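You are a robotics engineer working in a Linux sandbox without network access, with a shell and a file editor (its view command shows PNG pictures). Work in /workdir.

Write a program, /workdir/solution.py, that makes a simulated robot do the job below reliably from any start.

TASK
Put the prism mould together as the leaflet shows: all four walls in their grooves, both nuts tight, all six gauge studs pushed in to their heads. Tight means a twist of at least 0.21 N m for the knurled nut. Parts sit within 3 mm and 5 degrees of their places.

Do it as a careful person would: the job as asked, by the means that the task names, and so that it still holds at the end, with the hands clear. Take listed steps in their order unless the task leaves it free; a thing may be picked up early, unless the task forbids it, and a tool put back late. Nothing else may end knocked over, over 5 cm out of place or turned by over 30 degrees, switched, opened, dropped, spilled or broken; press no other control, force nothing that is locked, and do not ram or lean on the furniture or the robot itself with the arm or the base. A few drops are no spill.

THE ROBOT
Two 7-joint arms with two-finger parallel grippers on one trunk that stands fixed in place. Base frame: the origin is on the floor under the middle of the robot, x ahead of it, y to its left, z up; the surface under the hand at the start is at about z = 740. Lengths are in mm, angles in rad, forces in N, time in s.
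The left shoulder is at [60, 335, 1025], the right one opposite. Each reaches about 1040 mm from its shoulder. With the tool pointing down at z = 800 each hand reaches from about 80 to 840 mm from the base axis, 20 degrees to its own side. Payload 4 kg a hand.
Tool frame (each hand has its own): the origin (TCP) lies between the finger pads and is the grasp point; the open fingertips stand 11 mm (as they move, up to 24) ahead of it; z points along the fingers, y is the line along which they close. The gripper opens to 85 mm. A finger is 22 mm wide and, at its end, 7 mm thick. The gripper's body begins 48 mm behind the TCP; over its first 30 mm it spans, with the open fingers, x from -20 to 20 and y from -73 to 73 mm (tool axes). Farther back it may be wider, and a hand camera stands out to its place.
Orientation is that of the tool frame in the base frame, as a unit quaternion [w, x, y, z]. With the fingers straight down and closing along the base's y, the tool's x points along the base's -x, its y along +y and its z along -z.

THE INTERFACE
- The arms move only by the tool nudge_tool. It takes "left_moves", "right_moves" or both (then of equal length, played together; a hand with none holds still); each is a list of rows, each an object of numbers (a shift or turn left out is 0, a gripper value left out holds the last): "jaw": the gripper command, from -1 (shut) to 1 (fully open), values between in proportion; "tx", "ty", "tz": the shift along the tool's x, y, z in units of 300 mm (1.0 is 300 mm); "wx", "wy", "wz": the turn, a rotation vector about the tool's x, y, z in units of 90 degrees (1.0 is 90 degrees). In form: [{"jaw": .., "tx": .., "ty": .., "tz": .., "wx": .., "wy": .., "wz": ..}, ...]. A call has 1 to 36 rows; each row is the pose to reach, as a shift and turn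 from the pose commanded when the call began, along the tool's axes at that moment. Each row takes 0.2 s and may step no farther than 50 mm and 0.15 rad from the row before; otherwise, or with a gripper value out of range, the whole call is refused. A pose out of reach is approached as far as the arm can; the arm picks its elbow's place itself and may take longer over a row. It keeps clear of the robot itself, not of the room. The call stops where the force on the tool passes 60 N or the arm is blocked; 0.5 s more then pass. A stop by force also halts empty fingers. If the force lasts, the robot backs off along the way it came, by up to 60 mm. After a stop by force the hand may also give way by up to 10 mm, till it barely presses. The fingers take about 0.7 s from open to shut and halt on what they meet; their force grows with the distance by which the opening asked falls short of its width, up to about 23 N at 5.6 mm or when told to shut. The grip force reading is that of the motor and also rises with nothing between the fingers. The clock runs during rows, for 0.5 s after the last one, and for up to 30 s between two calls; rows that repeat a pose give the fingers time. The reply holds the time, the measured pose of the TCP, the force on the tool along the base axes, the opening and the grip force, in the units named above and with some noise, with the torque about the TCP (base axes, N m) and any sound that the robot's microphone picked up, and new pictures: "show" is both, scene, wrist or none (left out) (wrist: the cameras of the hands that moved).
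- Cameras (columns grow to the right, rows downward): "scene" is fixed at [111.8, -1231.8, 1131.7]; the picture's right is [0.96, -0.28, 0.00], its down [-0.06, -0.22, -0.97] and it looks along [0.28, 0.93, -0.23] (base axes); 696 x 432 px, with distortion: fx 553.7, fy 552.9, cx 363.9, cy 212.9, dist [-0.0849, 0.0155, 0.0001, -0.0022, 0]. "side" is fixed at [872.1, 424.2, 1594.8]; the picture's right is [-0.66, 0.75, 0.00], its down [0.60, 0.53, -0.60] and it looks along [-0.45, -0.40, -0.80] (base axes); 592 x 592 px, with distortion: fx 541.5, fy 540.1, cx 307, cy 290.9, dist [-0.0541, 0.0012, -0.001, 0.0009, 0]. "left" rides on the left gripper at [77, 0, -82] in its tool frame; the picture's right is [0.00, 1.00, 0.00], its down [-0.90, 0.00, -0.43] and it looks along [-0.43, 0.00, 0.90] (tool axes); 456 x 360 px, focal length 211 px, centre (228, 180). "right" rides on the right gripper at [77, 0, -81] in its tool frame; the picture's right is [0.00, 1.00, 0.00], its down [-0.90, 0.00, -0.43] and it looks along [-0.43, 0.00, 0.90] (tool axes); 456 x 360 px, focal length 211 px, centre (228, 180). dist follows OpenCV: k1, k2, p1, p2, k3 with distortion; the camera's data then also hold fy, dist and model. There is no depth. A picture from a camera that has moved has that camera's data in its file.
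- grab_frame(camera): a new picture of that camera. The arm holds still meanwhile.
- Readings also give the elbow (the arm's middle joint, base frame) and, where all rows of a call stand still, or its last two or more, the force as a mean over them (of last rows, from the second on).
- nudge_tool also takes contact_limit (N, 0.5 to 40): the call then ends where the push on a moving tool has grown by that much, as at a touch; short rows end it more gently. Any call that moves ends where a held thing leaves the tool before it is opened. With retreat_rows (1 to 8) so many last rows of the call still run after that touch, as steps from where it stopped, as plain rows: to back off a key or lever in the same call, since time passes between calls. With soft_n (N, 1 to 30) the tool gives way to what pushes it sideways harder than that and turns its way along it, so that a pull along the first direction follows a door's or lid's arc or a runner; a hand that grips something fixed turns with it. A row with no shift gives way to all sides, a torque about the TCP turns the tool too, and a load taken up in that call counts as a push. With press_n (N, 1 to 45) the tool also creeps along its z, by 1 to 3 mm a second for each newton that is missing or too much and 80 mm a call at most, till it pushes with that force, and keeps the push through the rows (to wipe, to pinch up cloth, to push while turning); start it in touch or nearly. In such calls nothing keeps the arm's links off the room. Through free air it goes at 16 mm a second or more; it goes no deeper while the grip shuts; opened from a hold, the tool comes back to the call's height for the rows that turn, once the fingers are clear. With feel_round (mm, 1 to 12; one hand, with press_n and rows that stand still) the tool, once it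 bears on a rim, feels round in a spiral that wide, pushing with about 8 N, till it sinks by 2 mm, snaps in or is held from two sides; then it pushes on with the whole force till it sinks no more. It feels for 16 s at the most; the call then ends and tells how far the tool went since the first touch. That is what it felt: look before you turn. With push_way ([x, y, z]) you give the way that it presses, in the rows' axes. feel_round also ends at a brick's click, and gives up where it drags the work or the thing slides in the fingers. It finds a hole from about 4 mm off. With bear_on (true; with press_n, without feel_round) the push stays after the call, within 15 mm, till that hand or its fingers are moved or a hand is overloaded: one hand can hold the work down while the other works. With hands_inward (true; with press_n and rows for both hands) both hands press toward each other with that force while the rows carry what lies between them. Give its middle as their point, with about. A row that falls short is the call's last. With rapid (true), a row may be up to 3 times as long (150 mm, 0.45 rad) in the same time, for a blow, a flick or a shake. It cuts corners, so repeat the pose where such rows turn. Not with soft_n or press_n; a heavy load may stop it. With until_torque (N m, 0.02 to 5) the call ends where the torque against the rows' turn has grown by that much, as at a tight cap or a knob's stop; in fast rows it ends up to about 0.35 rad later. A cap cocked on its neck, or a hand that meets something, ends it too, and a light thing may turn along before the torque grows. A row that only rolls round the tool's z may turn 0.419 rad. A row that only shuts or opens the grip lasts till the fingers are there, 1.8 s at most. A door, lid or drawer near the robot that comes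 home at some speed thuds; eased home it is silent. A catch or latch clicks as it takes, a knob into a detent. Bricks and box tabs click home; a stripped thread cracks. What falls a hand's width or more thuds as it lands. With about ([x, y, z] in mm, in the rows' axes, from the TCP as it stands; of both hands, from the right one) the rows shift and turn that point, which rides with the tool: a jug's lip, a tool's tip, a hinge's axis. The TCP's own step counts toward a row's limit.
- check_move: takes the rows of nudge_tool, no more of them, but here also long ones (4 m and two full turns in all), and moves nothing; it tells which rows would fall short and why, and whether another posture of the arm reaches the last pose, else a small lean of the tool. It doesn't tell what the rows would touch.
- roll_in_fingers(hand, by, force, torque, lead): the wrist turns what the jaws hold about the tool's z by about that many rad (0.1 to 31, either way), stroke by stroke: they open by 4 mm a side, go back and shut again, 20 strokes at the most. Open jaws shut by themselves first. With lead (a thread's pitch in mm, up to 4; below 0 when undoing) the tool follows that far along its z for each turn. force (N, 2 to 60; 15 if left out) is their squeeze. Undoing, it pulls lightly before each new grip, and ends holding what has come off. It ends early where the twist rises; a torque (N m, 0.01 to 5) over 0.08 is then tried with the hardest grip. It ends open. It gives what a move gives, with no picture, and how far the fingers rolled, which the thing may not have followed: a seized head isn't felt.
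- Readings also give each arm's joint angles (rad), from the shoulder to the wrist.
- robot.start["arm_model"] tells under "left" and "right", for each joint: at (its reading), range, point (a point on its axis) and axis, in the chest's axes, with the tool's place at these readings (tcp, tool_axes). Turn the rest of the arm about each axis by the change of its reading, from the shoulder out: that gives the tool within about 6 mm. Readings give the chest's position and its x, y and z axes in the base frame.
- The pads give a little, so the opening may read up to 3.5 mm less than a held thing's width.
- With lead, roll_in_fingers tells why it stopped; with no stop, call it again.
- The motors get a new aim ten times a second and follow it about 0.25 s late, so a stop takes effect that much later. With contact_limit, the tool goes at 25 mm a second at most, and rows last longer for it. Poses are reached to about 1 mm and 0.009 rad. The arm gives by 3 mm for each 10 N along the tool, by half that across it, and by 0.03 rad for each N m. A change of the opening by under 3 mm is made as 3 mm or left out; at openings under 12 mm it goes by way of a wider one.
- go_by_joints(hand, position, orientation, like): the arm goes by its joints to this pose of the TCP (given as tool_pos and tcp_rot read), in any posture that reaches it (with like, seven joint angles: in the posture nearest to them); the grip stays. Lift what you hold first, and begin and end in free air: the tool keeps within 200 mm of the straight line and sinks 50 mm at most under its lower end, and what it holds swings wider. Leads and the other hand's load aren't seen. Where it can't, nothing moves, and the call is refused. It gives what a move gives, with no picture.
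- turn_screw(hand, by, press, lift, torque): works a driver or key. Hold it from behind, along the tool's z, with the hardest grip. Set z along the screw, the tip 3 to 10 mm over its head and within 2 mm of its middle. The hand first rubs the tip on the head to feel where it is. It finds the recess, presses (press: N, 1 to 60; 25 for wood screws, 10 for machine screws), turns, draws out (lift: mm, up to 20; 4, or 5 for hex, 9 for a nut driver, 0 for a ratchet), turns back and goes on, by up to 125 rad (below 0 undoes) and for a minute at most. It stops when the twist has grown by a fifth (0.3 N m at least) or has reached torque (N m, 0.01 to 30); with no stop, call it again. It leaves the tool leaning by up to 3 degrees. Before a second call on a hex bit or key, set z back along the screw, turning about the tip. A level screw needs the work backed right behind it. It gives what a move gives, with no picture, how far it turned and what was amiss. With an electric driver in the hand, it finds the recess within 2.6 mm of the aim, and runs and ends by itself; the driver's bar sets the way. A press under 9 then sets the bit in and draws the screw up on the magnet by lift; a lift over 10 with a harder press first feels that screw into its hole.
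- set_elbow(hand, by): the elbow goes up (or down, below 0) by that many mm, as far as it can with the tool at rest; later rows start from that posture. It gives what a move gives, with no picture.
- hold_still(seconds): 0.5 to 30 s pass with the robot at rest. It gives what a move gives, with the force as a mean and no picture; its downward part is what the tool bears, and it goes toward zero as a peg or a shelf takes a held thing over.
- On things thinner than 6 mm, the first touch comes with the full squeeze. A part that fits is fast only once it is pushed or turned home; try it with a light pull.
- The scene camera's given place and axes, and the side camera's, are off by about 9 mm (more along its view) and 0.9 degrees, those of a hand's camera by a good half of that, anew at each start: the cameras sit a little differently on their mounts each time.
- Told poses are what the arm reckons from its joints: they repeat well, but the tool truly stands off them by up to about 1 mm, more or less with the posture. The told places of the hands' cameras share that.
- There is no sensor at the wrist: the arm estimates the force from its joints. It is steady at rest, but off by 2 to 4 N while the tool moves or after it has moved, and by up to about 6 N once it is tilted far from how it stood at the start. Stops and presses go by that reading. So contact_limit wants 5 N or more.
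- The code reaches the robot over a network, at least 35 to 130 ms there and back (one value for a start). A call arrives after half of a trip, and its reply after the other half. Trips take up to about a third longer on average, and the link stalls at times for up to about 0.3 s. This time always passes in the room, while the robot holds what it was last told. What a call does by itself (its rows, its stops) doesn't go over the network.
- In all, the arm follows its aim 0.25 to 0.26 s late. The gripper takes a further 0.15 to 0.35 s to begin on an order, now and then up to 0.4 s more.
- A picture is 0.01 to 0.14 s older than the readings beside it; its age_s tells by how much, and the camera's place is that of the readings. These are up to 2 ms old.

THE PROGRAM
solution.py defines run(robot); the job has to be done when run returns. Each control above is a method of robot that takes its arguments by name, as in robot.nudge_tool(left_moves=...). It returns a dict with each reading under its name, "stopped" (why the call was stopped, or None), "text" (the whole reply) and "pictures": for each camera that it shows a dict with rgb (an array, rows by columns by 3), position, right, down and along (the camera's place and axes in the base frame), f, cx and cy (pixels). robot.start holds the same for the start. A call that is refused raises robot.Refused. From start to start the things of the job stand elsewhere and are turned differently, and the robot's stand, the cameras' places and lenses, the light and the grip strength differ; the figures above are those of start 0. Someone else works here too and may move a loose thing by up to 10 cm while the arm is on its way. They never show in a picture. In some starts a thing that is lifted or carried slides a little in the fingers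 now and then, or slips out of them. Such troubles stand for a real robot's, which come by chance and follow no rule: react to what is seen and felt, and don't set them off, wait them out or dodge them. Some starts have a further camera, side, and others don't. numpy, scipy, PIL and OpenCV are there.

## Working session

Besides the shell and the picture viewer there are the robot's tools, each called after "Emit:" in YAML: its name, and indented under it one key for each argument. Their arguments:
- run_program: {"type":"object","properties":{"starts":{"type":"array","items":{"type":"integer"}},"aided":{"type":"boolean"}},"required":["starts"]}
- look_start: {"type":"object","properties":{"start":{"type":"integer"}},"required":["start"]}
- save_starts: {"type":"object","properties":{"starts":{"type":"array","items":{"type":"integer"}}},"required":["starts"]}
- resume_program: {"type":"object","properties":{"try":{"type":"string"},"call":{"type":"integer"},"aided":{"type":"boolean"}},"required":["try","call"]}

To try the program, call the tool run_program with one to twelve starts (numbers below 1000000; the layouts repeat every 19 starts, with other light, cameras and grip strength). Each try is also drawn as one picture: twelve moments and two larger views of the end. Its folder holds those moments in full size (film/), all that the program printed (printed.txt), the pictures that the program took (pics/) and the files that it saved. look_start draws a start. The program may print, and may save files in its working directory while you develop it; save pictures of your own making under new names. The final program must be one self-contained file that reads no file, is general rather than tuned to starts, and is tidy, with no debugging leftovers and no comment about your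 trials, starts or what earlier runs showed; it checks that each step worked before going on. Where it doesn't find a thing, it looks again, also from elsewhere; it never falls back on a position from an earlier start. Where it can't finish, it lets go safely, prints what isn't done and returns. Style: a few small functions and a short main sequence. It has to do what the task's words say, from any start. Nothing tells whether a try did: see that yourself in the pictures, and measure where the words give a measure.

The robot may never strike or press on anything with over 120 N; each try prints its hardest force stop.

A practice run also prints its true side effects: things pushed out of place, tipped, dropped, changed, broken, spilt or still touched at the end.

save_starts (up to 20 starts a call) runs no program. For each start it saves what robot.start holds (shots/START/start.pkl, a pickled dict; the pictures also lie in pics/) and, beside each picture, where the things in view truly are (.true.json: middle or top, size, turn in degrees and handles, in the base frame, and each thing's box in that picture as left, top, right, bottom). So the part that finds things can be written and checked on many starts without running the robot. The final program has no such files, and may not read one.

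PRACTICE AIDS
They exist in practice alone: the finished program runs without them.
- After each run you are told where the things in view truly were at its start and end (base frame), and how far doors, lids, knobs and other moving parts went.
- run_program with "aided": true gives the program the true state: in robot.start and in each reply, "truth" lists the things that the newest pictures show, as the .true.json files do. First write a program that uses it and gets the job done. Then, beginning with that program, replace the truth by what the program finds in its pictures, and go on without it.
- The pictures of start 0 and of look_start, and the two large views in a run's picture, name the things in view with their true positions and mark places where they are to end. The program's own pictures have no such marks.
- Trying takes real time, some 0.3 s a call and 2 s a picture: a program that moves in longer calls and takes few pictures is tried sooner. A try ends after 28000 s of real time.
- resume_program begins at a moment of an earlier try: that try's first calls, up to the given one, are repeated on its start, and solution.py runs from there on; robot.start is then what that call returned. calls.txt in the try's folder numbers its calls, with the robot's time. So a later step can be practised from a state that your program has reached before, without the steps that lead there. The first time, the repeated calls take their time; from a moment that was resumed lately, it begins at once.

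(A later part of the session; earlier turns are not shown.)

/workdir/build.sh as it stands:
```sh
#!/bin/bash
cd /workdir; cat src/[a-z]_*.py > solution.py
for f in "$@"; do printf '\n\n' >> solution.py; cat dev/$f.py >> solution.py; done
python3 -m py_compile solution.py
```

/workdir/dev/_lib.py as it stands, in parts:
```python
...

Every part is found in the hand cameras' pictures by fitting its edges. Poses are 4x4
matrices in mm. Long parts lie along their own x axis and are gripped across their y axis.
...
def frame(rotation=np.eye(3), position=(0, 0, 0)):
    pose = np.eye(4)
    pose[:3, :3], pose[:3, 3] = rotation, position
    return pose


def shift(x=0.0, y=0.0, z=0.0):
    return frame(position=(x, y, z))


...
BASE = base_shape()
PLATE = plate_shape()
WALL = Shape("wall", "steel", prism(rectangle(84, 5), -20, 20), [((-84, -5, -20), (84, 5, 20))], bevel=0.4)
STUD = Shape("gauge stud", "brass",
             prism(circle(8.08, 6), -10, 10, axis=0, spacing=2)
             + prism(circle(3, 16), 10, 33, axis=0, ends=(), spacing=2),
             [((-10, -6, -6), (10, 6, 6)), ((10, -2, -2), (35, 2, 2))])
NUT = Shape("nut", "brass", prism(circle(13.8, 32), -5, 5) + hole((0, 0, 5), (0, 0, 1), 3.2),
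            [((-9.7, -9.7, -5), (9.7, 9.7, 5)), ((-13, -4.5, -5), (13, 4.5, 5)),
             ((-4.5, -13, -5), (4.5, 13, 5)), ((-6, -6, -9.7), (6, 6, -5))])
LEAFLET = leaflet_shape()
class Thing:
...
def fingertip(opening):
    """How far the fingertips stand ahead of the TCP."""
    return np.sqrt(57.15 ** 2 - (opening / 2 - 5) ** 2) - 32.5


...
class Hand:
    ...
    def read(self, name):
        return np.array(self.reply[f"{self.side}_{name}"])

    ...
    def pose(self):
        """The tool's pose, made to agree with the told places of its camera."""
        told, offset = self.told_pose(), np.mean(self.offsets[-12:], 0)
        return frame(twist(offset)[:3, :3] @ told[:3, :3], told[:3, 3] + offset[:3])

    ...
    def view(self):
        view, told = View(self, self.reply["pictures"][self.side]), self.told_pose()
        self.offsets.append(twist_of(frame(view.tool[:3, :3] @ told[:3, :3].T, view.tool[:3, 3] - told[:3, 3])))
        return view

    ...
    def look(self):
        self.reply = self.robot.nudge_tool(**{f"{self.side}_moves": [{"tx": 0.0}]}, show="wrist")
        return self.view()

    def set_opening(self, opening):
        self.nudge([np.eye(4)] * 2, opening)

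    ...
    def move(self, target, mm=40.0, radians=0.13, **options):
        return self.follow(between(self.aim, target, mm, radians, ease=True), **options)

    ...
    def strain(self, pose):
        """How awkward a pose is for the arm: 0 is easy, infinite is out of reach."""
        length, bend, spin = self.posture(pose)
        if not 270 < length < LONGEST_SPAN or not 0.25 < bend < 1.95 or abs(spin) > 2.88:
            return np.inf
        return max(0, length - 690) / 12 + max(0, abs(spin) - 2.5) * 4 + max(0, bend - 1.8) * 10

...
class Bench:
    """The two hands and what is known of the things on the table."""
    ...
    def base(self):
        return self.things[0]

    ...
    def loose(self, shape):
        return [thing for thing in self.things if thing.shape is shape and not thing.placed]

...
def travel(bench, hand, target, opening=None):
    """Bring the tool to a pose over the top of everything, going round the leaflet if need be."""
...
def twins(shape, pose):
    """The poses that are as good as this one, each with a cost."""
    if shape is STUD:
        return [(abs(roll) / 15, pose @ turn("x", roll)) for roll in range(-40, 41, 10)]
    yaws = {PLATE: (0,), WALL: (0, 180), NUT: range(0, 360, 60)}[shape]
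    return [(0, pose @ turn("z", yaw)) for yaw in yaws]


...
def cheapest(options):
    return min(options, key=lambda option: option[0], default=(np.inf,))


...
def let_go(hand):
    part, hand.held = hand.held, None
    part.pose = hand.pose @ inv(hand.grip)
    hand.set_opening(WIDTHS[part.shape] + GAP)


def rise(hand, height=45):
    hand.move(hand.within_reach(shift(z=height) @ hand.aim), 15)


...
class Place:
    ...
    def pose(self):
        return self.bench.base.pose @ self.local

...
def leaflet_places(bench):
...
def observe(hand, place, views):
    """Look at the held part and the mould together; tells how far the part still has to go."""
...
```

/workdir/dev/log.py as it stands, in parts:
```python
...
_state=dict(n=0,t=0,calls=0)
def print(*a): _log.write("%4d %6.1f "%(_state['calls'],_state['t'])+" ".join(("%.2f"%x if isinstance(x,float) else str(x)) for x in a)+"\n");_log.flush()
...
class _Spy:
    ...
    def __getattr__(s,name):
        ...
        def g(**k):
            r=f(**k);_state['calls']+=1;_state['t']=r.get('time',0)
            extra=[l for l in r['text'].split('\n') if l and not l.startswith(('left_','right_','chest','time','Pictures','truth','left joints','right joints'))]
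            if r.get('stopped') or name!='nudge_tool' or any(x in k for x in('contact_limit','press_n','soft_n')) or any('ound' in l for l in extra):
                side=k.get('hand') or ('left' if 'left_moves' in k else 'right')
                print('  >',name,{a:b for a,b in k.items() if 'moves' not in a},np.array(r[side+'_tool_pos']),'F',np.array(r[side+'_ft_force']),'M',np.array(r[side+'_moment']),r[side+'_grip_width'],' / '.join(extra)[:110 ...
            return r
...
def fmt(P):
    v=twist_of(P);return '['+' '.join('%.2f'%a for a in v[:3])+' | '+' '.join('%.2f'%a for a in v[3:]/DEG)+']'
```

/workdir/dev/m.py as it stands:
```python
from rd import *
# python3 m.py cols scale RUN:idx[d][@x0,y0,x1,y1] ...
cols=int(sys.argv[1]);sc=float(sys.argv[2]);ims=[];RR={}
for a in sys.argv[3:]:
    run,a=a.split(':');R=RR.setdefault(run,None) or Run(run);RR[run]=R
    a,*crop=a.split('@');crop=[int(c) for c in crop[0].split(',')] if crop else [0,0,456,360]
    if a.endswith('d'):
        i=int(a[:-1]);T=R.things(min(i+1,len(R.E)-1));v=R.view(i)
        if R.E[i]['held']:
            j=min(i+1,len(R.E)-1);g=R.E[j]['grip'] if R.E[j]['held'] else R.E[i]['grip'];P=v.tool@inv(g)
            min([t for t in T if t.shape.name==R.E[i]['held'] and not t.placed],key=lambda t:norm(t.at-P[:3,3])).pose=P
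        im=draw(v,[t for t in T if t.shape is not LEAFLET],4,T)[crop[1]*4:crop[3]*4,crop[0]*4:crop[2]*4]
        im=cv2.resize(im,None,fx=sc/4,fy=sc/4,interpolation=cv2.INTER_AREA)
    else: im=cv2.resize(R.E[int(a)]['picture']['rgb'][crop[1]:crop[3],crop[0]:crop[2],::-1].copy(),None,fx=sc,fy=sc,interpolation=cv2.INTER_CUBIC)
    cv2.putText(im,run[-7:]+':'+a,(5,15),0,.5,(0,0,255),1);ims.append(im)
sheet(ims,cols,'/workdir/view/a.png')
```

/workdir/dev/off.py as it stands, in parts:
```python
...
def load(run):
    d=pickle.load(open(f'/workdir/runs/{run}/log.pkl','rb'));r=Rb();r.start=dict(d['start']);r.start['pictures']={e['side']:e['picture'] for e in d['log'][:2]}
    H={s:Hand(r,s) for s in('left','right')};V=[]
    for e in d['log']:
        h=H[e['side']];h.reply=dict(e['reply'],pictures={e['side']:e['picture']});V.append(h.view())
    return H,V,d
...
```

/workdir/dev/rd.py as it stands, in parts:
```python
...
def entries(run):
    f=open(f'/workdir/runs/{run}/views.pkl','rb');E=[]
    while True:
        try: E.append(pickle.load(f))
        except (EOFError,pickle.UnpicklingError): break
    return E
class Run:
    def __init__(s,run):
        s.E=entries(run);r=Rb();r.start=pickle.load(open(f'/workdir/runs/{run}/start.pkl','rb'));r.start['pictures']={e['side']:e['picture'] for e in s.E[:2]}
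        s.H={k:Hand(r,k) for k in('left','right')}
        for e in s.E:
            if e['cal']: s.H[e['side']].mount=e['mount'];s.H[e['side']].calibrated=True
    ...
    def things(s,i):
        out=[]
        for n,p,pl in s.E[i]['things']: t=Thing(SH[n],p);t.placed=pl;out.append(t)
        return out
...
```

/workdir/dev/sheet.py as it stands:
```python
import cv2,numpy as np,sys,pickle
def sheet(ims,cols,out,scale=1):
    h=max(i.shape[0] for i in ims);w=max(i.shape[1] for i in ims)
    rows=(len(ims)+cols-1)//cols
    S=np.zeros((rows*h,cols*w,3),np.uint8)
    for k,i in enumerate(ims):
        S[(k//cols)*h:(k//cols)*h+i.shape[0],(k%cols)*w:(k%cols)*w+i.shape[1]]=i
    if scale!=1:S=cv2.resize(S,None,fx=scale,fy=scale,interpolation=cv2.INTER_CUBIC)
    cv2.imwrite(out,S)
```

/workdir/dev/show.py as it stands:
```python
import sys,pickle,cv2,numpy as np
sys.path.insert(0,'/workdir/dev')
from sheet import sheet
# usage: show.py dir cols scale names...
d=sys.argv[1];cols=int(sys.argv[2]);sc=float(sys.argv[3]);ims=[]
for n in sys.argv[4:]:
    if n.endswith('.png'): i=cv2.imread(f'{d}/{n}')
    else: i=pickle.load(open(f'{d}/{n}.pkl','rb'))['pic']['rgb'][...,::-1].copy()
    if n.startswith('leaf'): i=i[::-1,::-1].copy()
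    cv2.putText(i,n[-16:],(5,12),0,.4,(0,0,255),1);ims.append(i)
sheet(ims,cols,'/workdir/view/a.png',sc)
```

View /workdir/view/a.png

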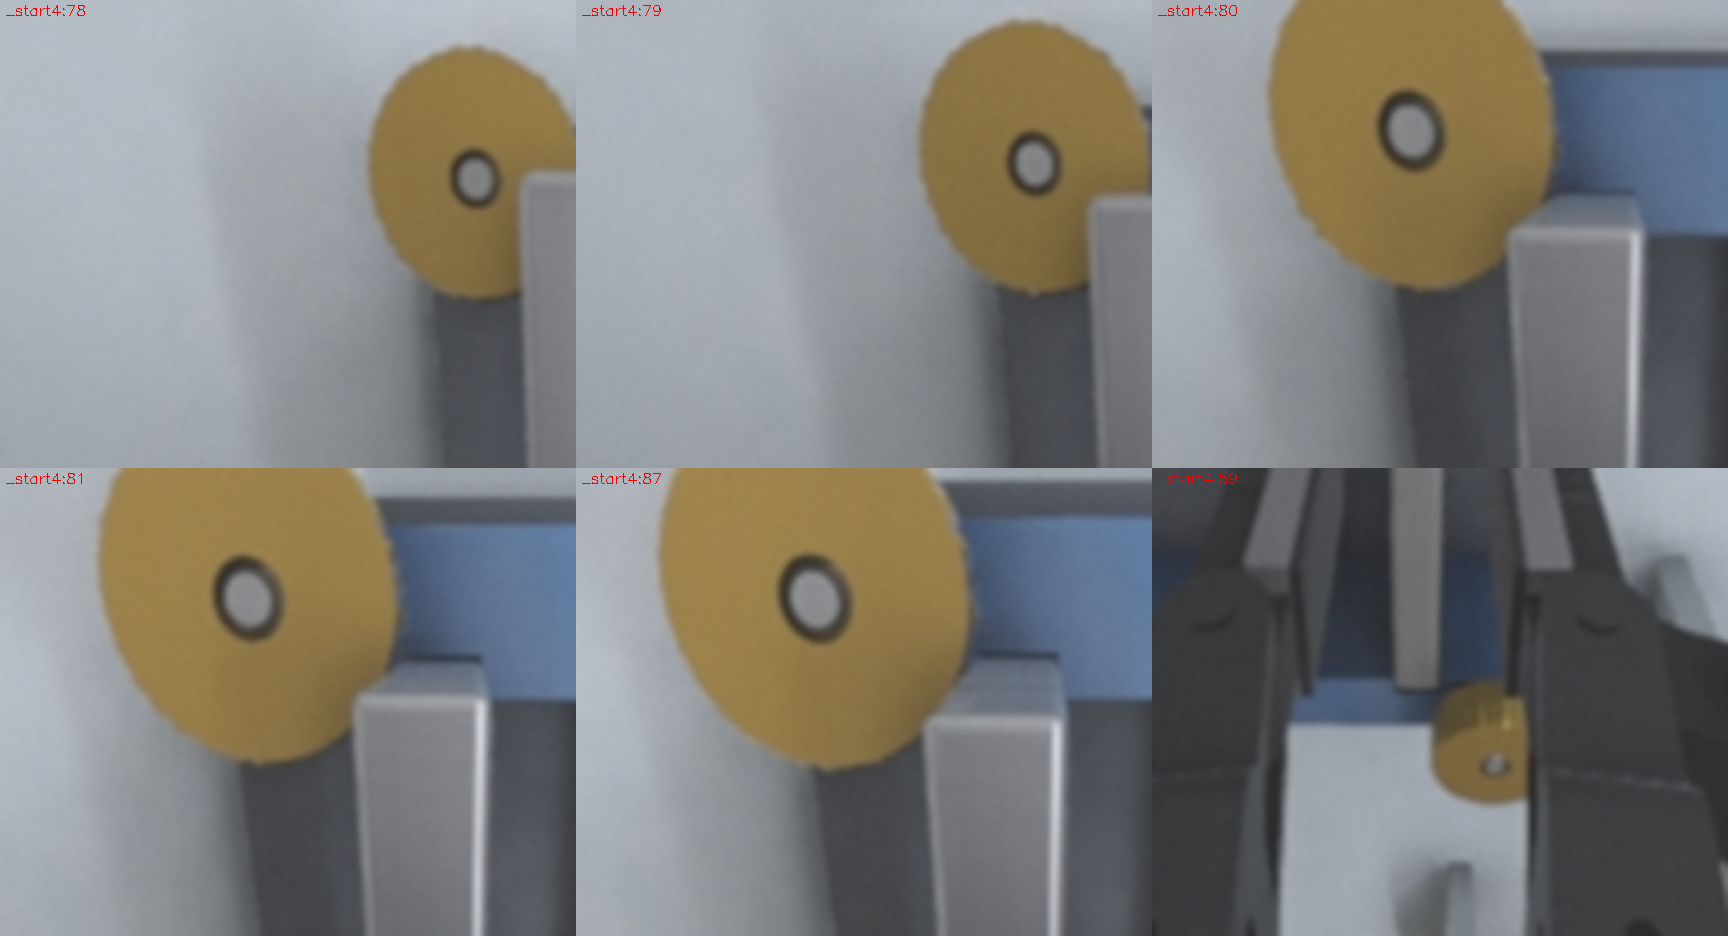

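```bash
cd /workdir/dev && python3 show.py ../runs/002_start0 2 2 leaf1 leaf2 leaf3 leaf4
```

```text
(no output)
```

View /workdir/view/a.png

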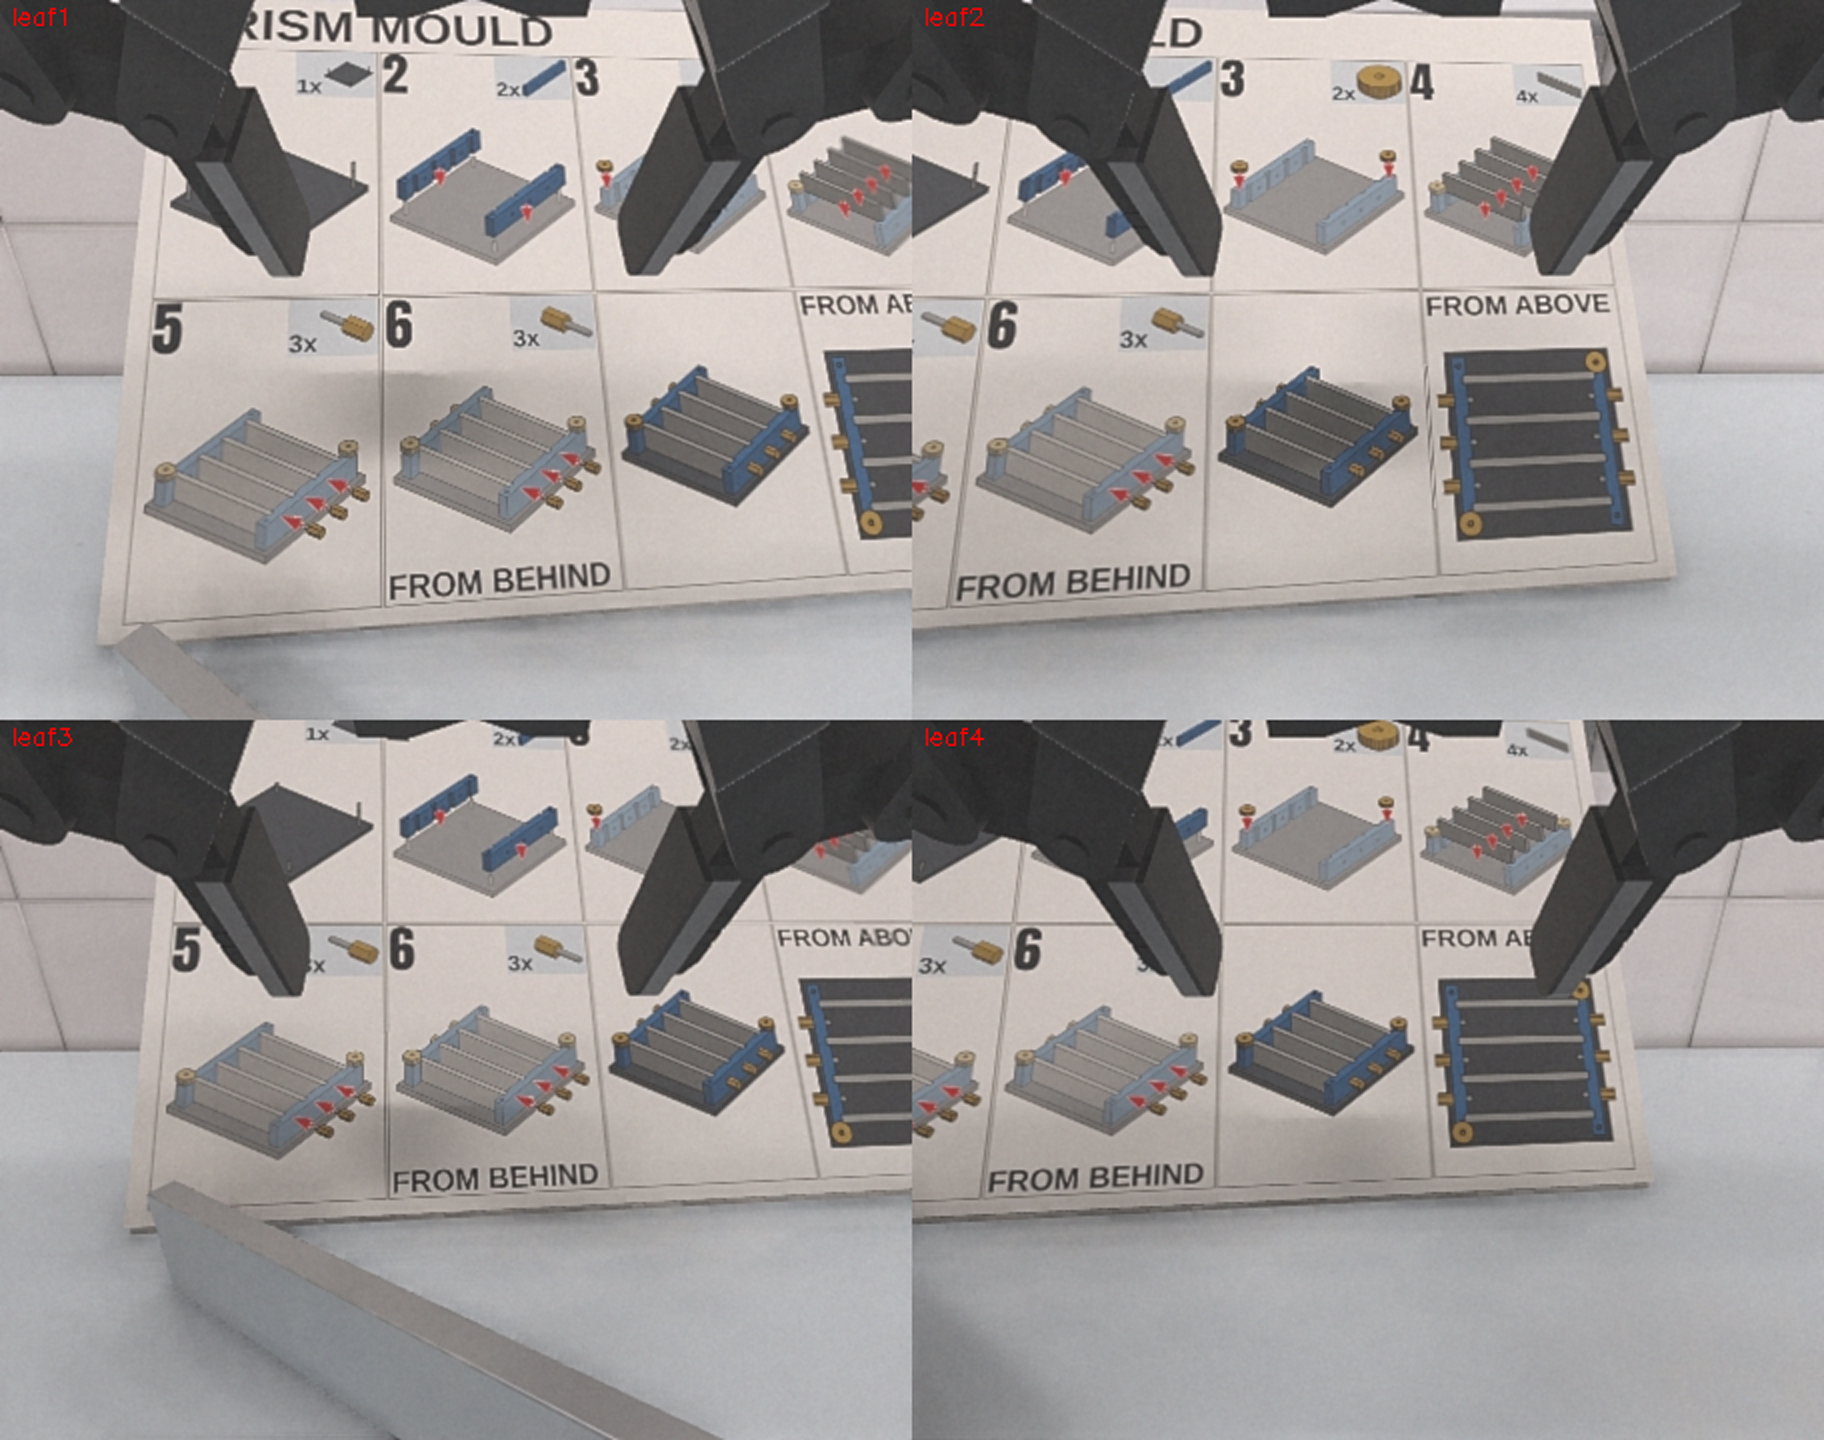

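```bash
cd /workdir/dev && python3 m.py 2 2 008_start0:21d 008_start14:55d 008_start14:56d 008_start4:79d
```

```text
(no output)
```

View /workdir/view/a.png

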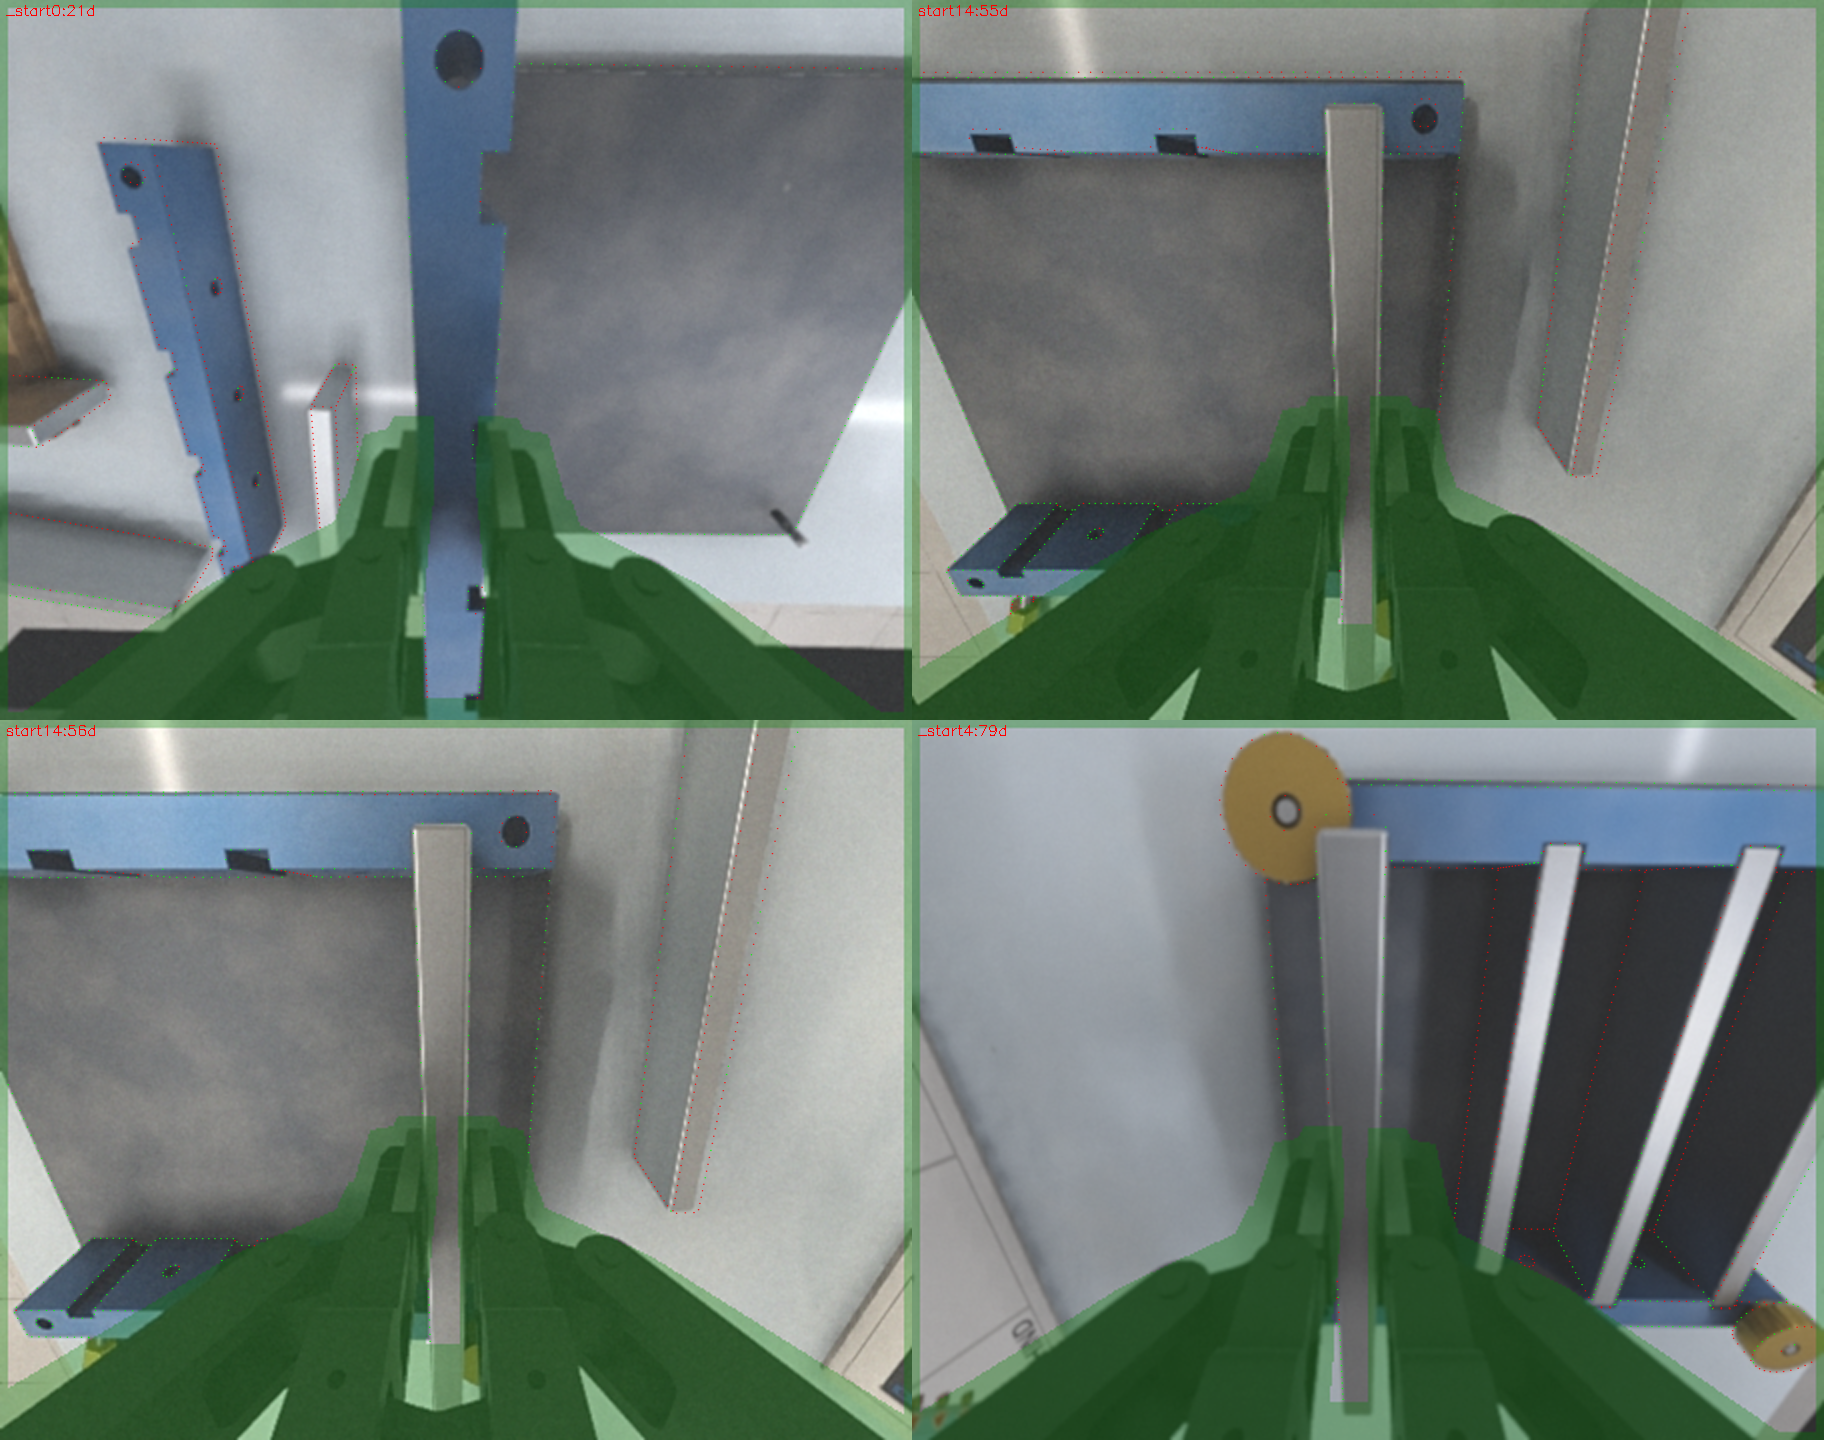

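```bash
cd /workdir/dev && for s in 3 4 14; do grep -E "view|== " ../runs/008_start$s/dbg.txt | awk '{if($3=="==") printf "\n%s %s: ",$4,$5; else printf "%s ", $4}' | head -5; echo; done; python3 m.py 4 1 008_start3:33 008_start3:34 008_start3:35 008_start3:36 008_start4:33 008_start4:34 008_start4:35 008_start4:36 008_start14:15 008_start14:16 008_start14:17 008_start14:35
```

```text
0 1 2 3 4 5 6 7 8 9 10 11 12 13 14 15 16 17 
end plate: 18 19 20 21 22 23 24 25 26 
end plate: 27 28 29 30 31 32 33 34 35 
nut right: 36 37 38 39 40 41 42 43 
nut right: 44 45 46 47 48 49 50 51 

0 1 2 3 4 5 6 7 8 9 10 11 12 13 14 15 16 17 
end plate: 18 19 20 21 22 23 24 25 26 
end plate: 27 28 29 30 31 32 33 34 35 
nut right: 36 37 38 39 40 41 42 43 
nut right: 44 45 46 47 48 49 50 51 

0 1 2 3 4 5 6 7 8 9 10 11 12 13 14 15 16 17 
end plate: 18 19 20 21 22 23 24 25 26 
end plate: 27 28 29 30 31 32 33 34 35 
nut right: 36 37 38 39 40 41 42 43 
nut right: 44 45 46 47 48 49 50 51 
```

View /workdir/view/a.png

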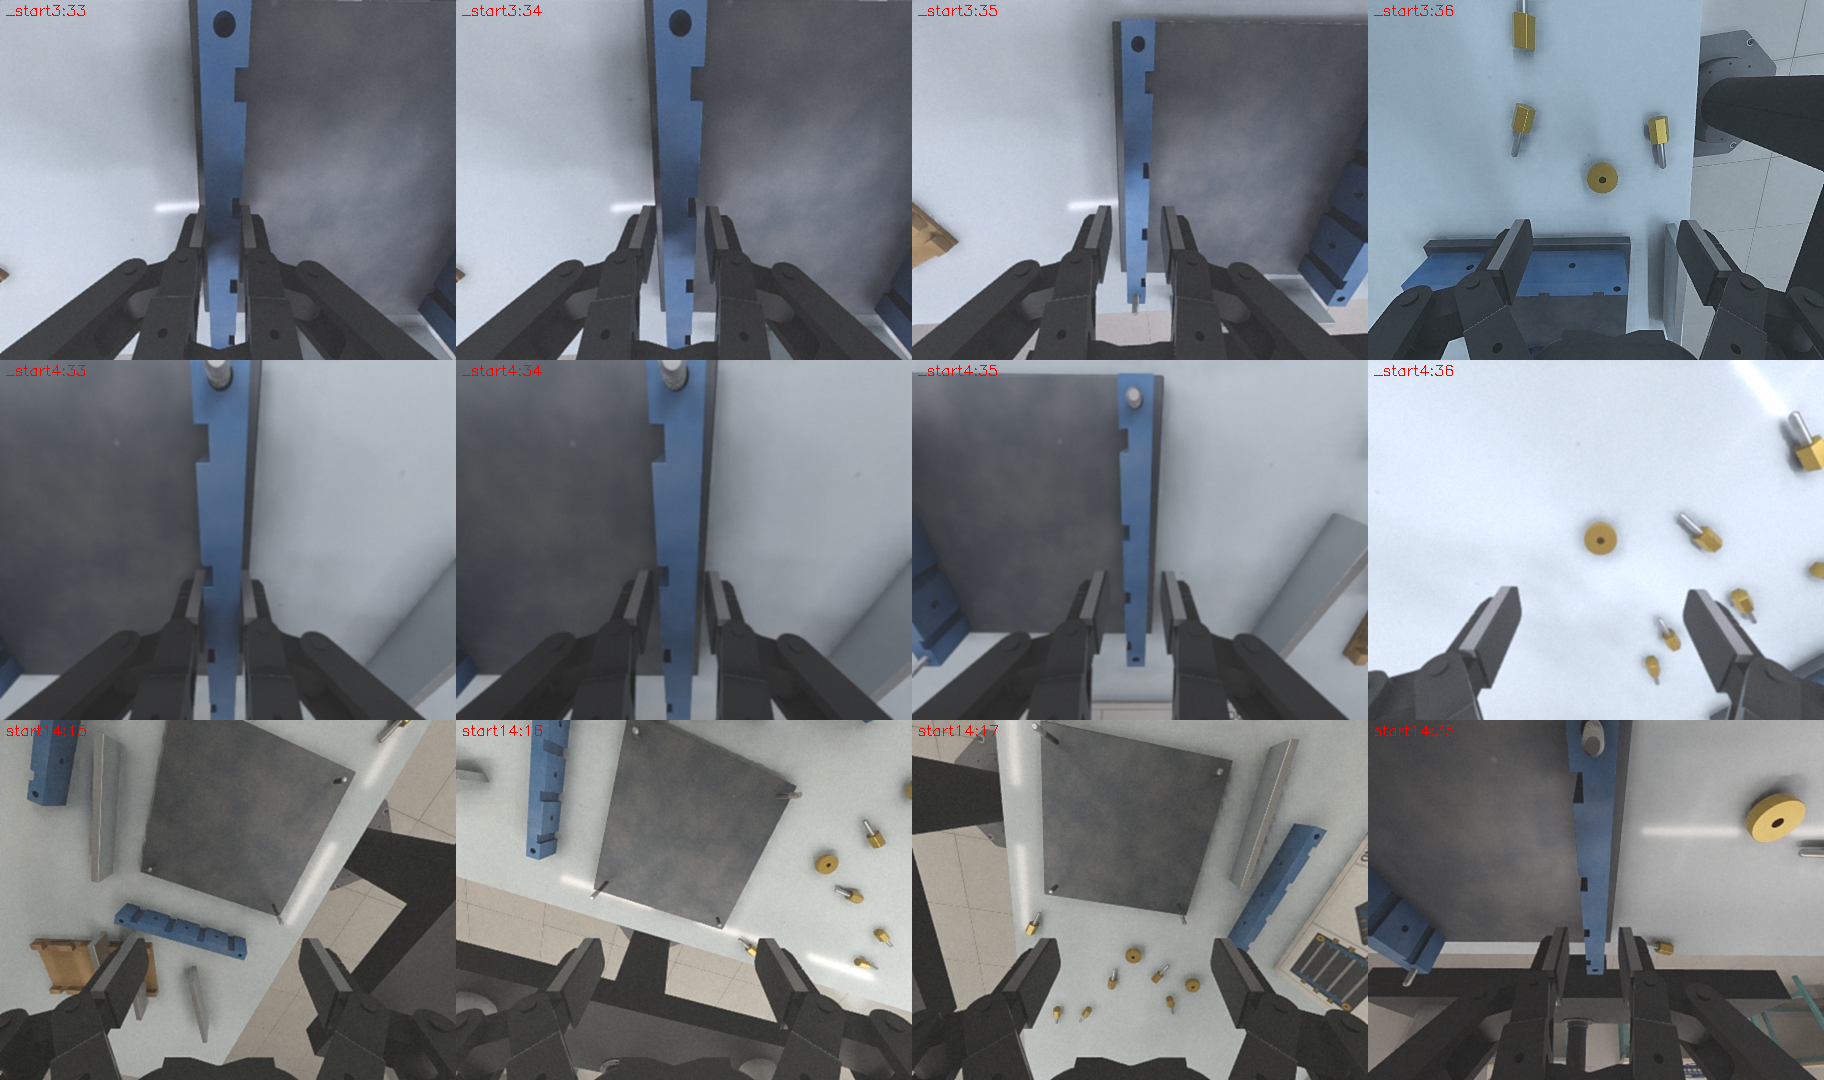

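```bash
cd /workdir
cat > dev/res.py <<'E'
import glob,os
def _entries(path):
    f=open(path,'rb');E=[]
    while True:
        try: E.append(pickle.load(f))
        except (EOFError,pickle.UnpicklingError): return E
def restore(robot):
    """Rebuild the bench from the logged run in which this moment occurs."""
    S={s.name:s for s in(BASE,PLATE,WALL,NUT,STUD,LEAFLET)};t=robot.start['time']
    for run in open('/workdir/dev/resume.txt').read().split():
        E=_entries(f'/workdir/runs/{run}/views.pkl')
        hit=[i for i,e in enumerate(E) if abs(e['reply']['time']-t)<.6 and all(norm(np.subtract(e['reply'][s+'_tool_pos'],robot.start[s+'_tool_pos']))<1.5 for s in('left','right'))]
        if hit: break
    i=hit[-1];now=robot.start;real=robot
    class R: pass
    r=R();r.Refused=robot.Refused;r.start=pickle.load(open(f'/workdir/runs/{run}/start.pkl','rb'));r.start['pictures']={e['side']:e['picture'] for e in E[:2]}
    bench=Bench(r);spy=bench.robot;spy._r=real;H={h.side:h for h in bench.hands};_state['t']=t
    for e in E:
        if e['cal']: H[e['side']].mount=e['mount'];H[e['side']].calibrated=True
    views=[h.first_view for h in bench.hands]
    keep=[k for k in range(2,i+1) if k<18 or k>i-8]
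    after=E[min(i+1,len(E)-1)]
    for n,p,pl in after['things']: th=Thing(S[n],p);th.placed=pl;bench.things.append(th)
    for k in keep:
        e=E[k];h=H[e['side']];h.reply=dict(e['reply'],pictures={e['side']:e['picture']});v=h.view()
        if k<18: views.append(v)
    bench.overviews=views
    for h in bench.hands: h.reply=now;h.aim=h.pose
    e=E[i]
    if e['held']:
        h=H[e['side']];h.grip=after['grip'] if after['held'] else e['grip'];P=h.pose@inv(h.grip)
        h.held=min(bench.loose(S[e['held']]),key=lambda th:norm(th.at-P[:3,3]))
    places=leaflet_places(bench)
    for pl in places:
        for th in bench.mould:
            if th.shape is pl.shape and norm(th.at-pl.pose[:3,3])<5: pl.part=th
    print('restored',run,i,[bool(p.part) for p in places])
    return bench,places
E
cat > dev/t_wall.py <<'E'
def run(robot):
    try:
        bench,places=restore(robot)
        hand=[h for h in bench.hands if h.held][0];part=hand.held
        place=[p for p in places if not p.part][0]
        place.local=cheapest((hand.strain(bench.base.pose@g@hand.grip),g) for _,g in twins(WALL,place.local))[1]
        side=np.sign(place.local[0,3]);views=[]
        away=lambda d,a,b=0: bench.base.pose@shift(-side*a,side*b,d)@place.local@hand.grip
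        travel(bench,hand,away(62,0));observe(hand,place,views)
        for a in(-30,30):
            hand.move(away(62,a),8);observe(hand,place,views)
        hand.move(away(58,2),8);observe(hand,place,views)
        hand.move(away(43,2),4);observe(hand,place,views)
        hand.move(away(42,.6),4);observe(hand,place,views)
        for d in (40,38,36,34,32,30,27,24,20):
            ok=hand.move(away(d,.5),1,contact_limit=10);observe(hand,place,views)
            if not ok: break
        let_go(hand);hand.robot.hold_still(seconds=1);hand.look();rise(hand,50);hand.set_opening(0);hand.look()
        nutend=np.sign((inv(place.local)@np.array([side*92,-side*88,0,1]))[0])
        tool=lambda h: place.pose@shift(nutend*58,0,20+h)@frame(hand.grip[:3,:3])@shift(z=-fingertip(0))
        hand.move(tool(48),5,contact_limit=8)
        for h in range(42,-5,-3):
            ok=hand.move(tool(h),1,contact_limit=30);print('push',h,hand.force,fmt(inv(tool(0))@hand.pose))
            if not ok: break
        rise(hand,50);hand.set_opening(85);hand.look()
    except Exception: print(traceback.format_exc())
E
echo 008_start4 008_start3 008_start14 > dev/resume.txt; ./build.sh log res t_wall; grep -n "held" runs/008_start3/dbg.txt | sed -n '/751.5/p'; sed -n '205,213p' runs/008_start4/calls.txt | cut -c1-150
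```

```text
180: 146  751.5 held 0.86 [0.33 0.27 1.53 | 0.00 -1.39 -0.11] 10.00 [-0.1 -0.9 -5.9]
205 913.5 s nudge_tool
206 915.2 s nudge_tool
207 916.2 s nudge_tool
208 918.9 s nudge_tool
209 920.6 s nudge_tool
210 922.6 s nudge_tool
211 923.5 s nudge_tool
212 928.3 s nudge_tool
213 929.2 s nudge_tool
```

Emit:
resume_program:
  try: "008_start14"
  call: 143

```text
start 14: the program ran to its end; ended at 819 s after 44 calls; force stops 0; side effects: none; picture: runs/009_start14/film.png
truly, at the start (base frame, mm): mould base middle [525.0, 36.0, 774.0], turned -90.0 degrees; end plate middle [741.0, -12.0, 760.0], turned 173.0 degrees; end plate middle [547.0, 213.0, 760.0], turned 90.0 degrees; mould wall middle [602.0, 332.0, 766.0], turned -73.0 degrees; mould wall middle [650.0, 347.0, 766.0], turned -73.0 degrees; mould wall middle [477.0, 369.0, 760.0], turned -64.0 degrees; mould wall middle [686.0, 81.0, 760.0], turned 93.0 degrees; gauge stud middle [397.0, -126.0, 747.0], turned -113.0 degrees; gauge stud middle [537.0, -225.0, 747.0], turned -92.0 degrees; gauge stud middle [624.0, -197.0, 747.0], turned -115.0 degrees; gauge stud middle [434.0, -351.0, 747.0], turned -91.0 degrees; gauge stud middle [490.0, -340.0, 747.0], turned -111.0 degrees; gauge stud middle [663.0, -280.0, 747.0], turned -68.0 degrees; knurled nut middle [688.0, -214.0, 747.0], turned -172.0 degrees; knurled nut middle [566.0, -163.0, 747.0], turned -96.0 degrees; wooden holder middle [674.0, 355.0, 748.0], turned -73.0 degrees
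truly, at the end (base frame, mm): mould base middle [525.0, 36.0, 774.0], turned -90.0 degrees; end plate middle [526.0, -51.0, 774.0], turned -90.0 degrees; end plate middle [525.0, 125.0, 774.0], turned 90.0 degrees; mould wall middle [602.0, 332.0, 766.0], turned -73.0 degrees; mould wall middle [650.0, 347.0, 766.0], turned -73.0 degrees; mould wall middle [600.0, 36.0, 806.0], turned 91.0 degrees; mould wall middle [686.0, 81.0, 760.0], turned 93.0 degrees; gauge stud middle [397.0, -126.0, 747.0], turned -113.0 degrees; gauge stud middle [537.0, -225.0, 747.0], turned -92.0 degrees; gauge stud middle [624.0, -197.0, 747.0], turned -115.0 degrees; gauge stud middle [434.0, -351.0, 747.0], turned -91.0 degrees; gauge stud middle [490.0, -340.0, 747.0], turned -111.0 degrees; gauge stud middle [663.0, -280.0, 747.0], turned -68.0 degrees; knurled nut middle [433.0, 124.0, 801.0], turned 103.0 degrees; knurled nut middle [618.0, -51.0, 801.0], turned -10.0 degrees; leaflet middle [940.0, 46.0, 873.0], turned -95.0 degrees
```

```bash
cd /workdir && d=$(ls -d runs/* | tail -1) && echo $d && grep -v view $d/dbg.txt | cut -c1-160
```

```text
runs/009_start14
   0  740.4 restored 008_start14 53 [True, True, True, True, False, False, False, False, False, False, False, False, False, False]
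   2  749.3 held 0.86 [0.04 0.23 -0.41 | 0.00 -0.24 0.22] 9.90 [ 0.5 -0.2 -4.6]
   2  749.3 mould 0.85 [1.95 0.66 0.39 | -0.19 -0.08 0.13] [524.85  36.02 753.06]
   2  749.3    off [-0.66 2.22 63.12 | 0.26 -0.37 -0.53] gap 63.60
   4  753.0 held 0.86 [0.10 0.02 -0.36 | 0.00 -0.20 -0.04] 9.90 [-0.4  0.  -4.5]
   4  753.0 mould 0.93 [-0.29 0.15 0.10 | 0.04 -0.04 -0.07] [525.14  35.87 753.17]
   4  753.0    off [0.08 29.15 62.43 | 0.00 -0.11 0.12] gap 62.58
   6  756.7 held 0.86 [-0.02 0.02 -0.09 | -0.00 -0.26 -0.02] 9.90 [ 0.9  0.1 -4.7]
   6  756.7 mould 0.91 [0.36 0.03 -0.28 | 0.01 -0.05 0.07] [524.78  35.85 752.88]
   6  756.7    off [0.16 -30.15 62.45 | 0.05 -0.36 0.07] gap 62.93
   8  759.7 held 0.84 [-0.03 0.03 -0.15 | 0.00 0.10 -0.02] 9.90 [-1.1 -0.4 -4.8]
   8  759.7 mould 0.93 [0.06 0.03 0.05 | 0.03 -0.01 -0.01] [524.72  35.82 752.94]
   8  759.7    off [-0.10 -2.48 58.22 | 0.05 -0.22 0.09] gap 58.51
  10  762.9 held 0.86 [0.02 -0.03 -0.11 | -0.00 0.04 0.03] 9.90 [-0.6 -1.1 -3.2]
  10  762.9 mould 0.91 [0.02 -0.04 -0.08 | -0.02 -0.02 -0.03] [524.7   35.85 752.86]
  10  762.9    off [-0.13 -1.95 43.46 | 0.09 -0.21 0.09] gap 43.74
  12  764.9 held 0.86 [-0.02 0.01 -0.07 | -0.00 -0.10 -0.01] 9.90 [-0.7 -0.4 -5. ]
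  12  764.9 mould 0.92 [-0.12 -0.05 -0.06 | 0.07 -0.04 -0.04] [524.82  35.9  752.79]
  12  764.9    off [0.10 -0.40 42.64 | 0.12 -0.25 0.16] gap 42.97
  13  767.0   > nudge_tool {'contact_limit': 10} [600.5  36.8 831.5] F [ 1.3 -1.6 -2.4] M [-0.07  0.09 -0.03] 9.90 
  14  767.8 held 0.86 [0.05 0.04 0.04 | 0.00 0.02 -0.08] 9.90 [ 1.7 -1.3 -2.3]
  14  767.8 mould 0.92 [-0.01 0.04 -0.08 | -0.01 -0.02 0.02] [524.83  35.86 752.71]
  14  767.8    off [-0.10 0.30 41.73 | 0.01 -0.16 -0.07] gap 41.94
  15  769.9   > nudge_tool {'contact_limit': 10} [599.8  36.5 827.7] F [ 2.3  0.1 -3.2] M [0.01 0.08 0.13] 9.90 
  16  770.6 held 0.86 [-0.01 -0.02 0.05 | 0.00 -0.02 -0.12] 9.90 [ 2.6  0.2 -3.4]
  16  770.6 mould 0.89 [0.12 0.07 -0.04 | -0.03 0.02 0.03] [524.72  35.78 752.67]
  16  770.6    off [0.01 0.01 37.98 | 0.12 0.03 0.14] gap 38.02
  17  772.7   > nudge_tool {'contact_limit': 10} [599.7  36.6 826.3] F [ 2.7 -0.9 -2.6] M [0.07 0.05 0.19] 9.90 
  18  773.5 held 0.86 [-0.01 -0.04 0.09 | -0.00 0.20 -0.00] 9.90 [ 2.8 -0.8 -2.4]
  18  773.5 mould 0.89 [0.07 0.09 -0.10 | 0.01 0.00 0.01] [524.65  35.69 752.58]
  18  773.5    off [-0.08 0.01 36.55 | 0.20 0.10 0.15] gap 36.69
  19  775.6   > nudge_tool {'contact_limit': 10} [599.7  36.4 825.9] F [ 2.7 -0.6  2.2] M [0.18 0.09 0.15] 9.90 
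  20  776.4 held 0.86 [0.02 -0.03 0.05 | -0.00 -0.08 -0.00] 9.90 [ 2.4 -0.5  2.2]
  20  776.4 mould 0.88 [-0.03 0.03 -0.01 | 0.02 -0.02 -0.02] [524.68  35.66 752.57]
  20  776.4    off [-0.02 -0.06 36.21 | 0.32 0.22 0.10] gap 36.51
  21  778.5   > nudge_tool {'contact_limit': 10} [599.8  36.2 825.7] F [ 1.5 -0.1  5.3] M [0.22 0.05 0.14] 9.90 
  22  779.2 held 0.86 [0.01 0.01 -0.04 | -0.00 -0.18 -0.03] 9.90 [ 1.5 -0.2  5.4]
  22  779.2 mould 0.90 [0.03 -0.04 0.02 | 0.03 0.06 0.04] [524.65  35.7  752.59]
  22  779.2    off [0.20 0.02 35.94 | 0.33 0.17 0.06] gap 36.15
  23  782.1   > nudge_tool {'contact_limit': 10} [599.9  36.2 825.3] F [-0.4  2.3 14.1] M [0.32 0.09 0.23] 9.90 
  24  782.9 held 0.85 [-0.27 -0.09 -0.11 | -0.00 0.36 -0.02] 9.90 [-0.1  2.  14. ]
  24  782.9 mould 0.89 [-0.00 -0.09 0.07 | -0.03 -0.00 -0.00] [524.65  35.8  752.66]
  24  782.9    off [0.47 0.00 35.59 | 0.28 0.25 -0.02] gap 35.93
  25  786.0   > nudge_tool {'contact_limit': 10} [599.7  36.2 824.7] F [ 4.2 -1.8 -1. ] M [ 0.32 -0.12  0.12] 9.90 stopped in row 10 (left hand): the force on t
  26  786.8 held 0.85 [-0.13 -0.04 -0.20 | 0.00 0.38 0.03] 9.90 [ 5.6 -1.4 -2.5]
  26  786.8 mould 0.90 [-0.02 0.02 -0.00 | 0.00 0.01 -0.00] [524.68  35.78 752.65]
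  26  786.8    off [0.80 -0.01 35.34 | 0.34 0.28 -0.04] gap 35.71
  28  791.1   > hold_still {'seconds': 1} [ 378.6 -520.  1059.5] F [-1.2 -0.3  1.2] M [ 0.04 -0.08 -0.05] 85.30 
  33  799.1   > nudge_tool {'contact_limit': 8} [600.8 -21.9 865.5] F [0.8 0.5 0.4] M [ 0.07  0.14 -0.07] 0.00 
  34  801.5   > nudge_tool {'contact_limit': 30} [600.8 -21.8 858.9] F [-0.6 -0.8 -0.3] M [ 0.25 -0.16  0.09] 0.00 
  34  801.5 push 42 [-0.6 -0.8 -0.3] [1.15 0.08 -41.89 | 0.46 0.03 -0.04]
  35  803.1   > nudge_tool {'contact_limit': 30} [601.3 -21.9 856. ] F [-0.3 -0.7  0.7] M [ 0.26 -0.16  0.05] 0.00 
  35  803.1 push 39 [-0.3 -0.7  0.7] [0.98 0.60 -38.99 | -0.02 -0.13 -0.05]
  36  804.8   > nudge_tool {'contact_limit': 30} [600.5 -21.8 853.2] F [-0.4  0.3  0.1] M [ 0.1  -0.22  0.08] 0.00 
  36  804.8 push 36 [-0.4  0.3  0.1] [1.02 -0.19 -36.19 | -0.02 -0.13 -0.05]
  37  806.6   > nudge_tool {'contact_limit': 30} [600.6 -22.1 849.7] F [-0.4  0.6  0.3] M [ 0.06 -0.32  0.1 ] 0.00 
  37  806.6 push 33 [-0.4  0.6  0.3] [0.64 -0.07 -32.69 | -0.02 -0.13 -0.05]
  38  808.2   > nudge_tool {'contact_limit': 30} [600.8 -22.2 847.2] F [-0.7  1.3  1.8] M [-0.1  -0.28  0.1 ] 0.00 
  38  808.2 push 30 [-0.7  1.3  1.8] [0.48 0.14 -30.20 | -0.02 -0.13 -0.05]
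  39  810.0   > nudge_tool {'contact_limit': 30} [600.9 -22.2 846.2] F [-1.7  1.8  4.9] M [-0.08 -0.35  0.15] 0.00 
  39  810.0 push 27 [-1.7  1.8  4.9] [0.46 0.24 -29.20 | -0.11 -0.05 -0.05]
  40  811.7   > nudge_tool {'contact_limit': 30} [600.8 -22.1 846. ] F [-2.5  1.8  9.7] M [-0.06 -0.34  0.15] 0.00 
  40  811.7 push 24 [-2.5  1.8  9.7] [0.55 0.14 -29.00 | -0.27 -0.22 -0.05]
  41  814.5   > nudge_tool {'contact_limit': 30} [601.3 -22.5 845.5] F [-4.8  3.6 20.1] M [ 0.12 -0.21  0.16] 0.00 
  41  814.5 push 21 [-4.8  3.6 20.1] [0.14 0.65 -28.51 | 0.06 0.27 -0.05]
```

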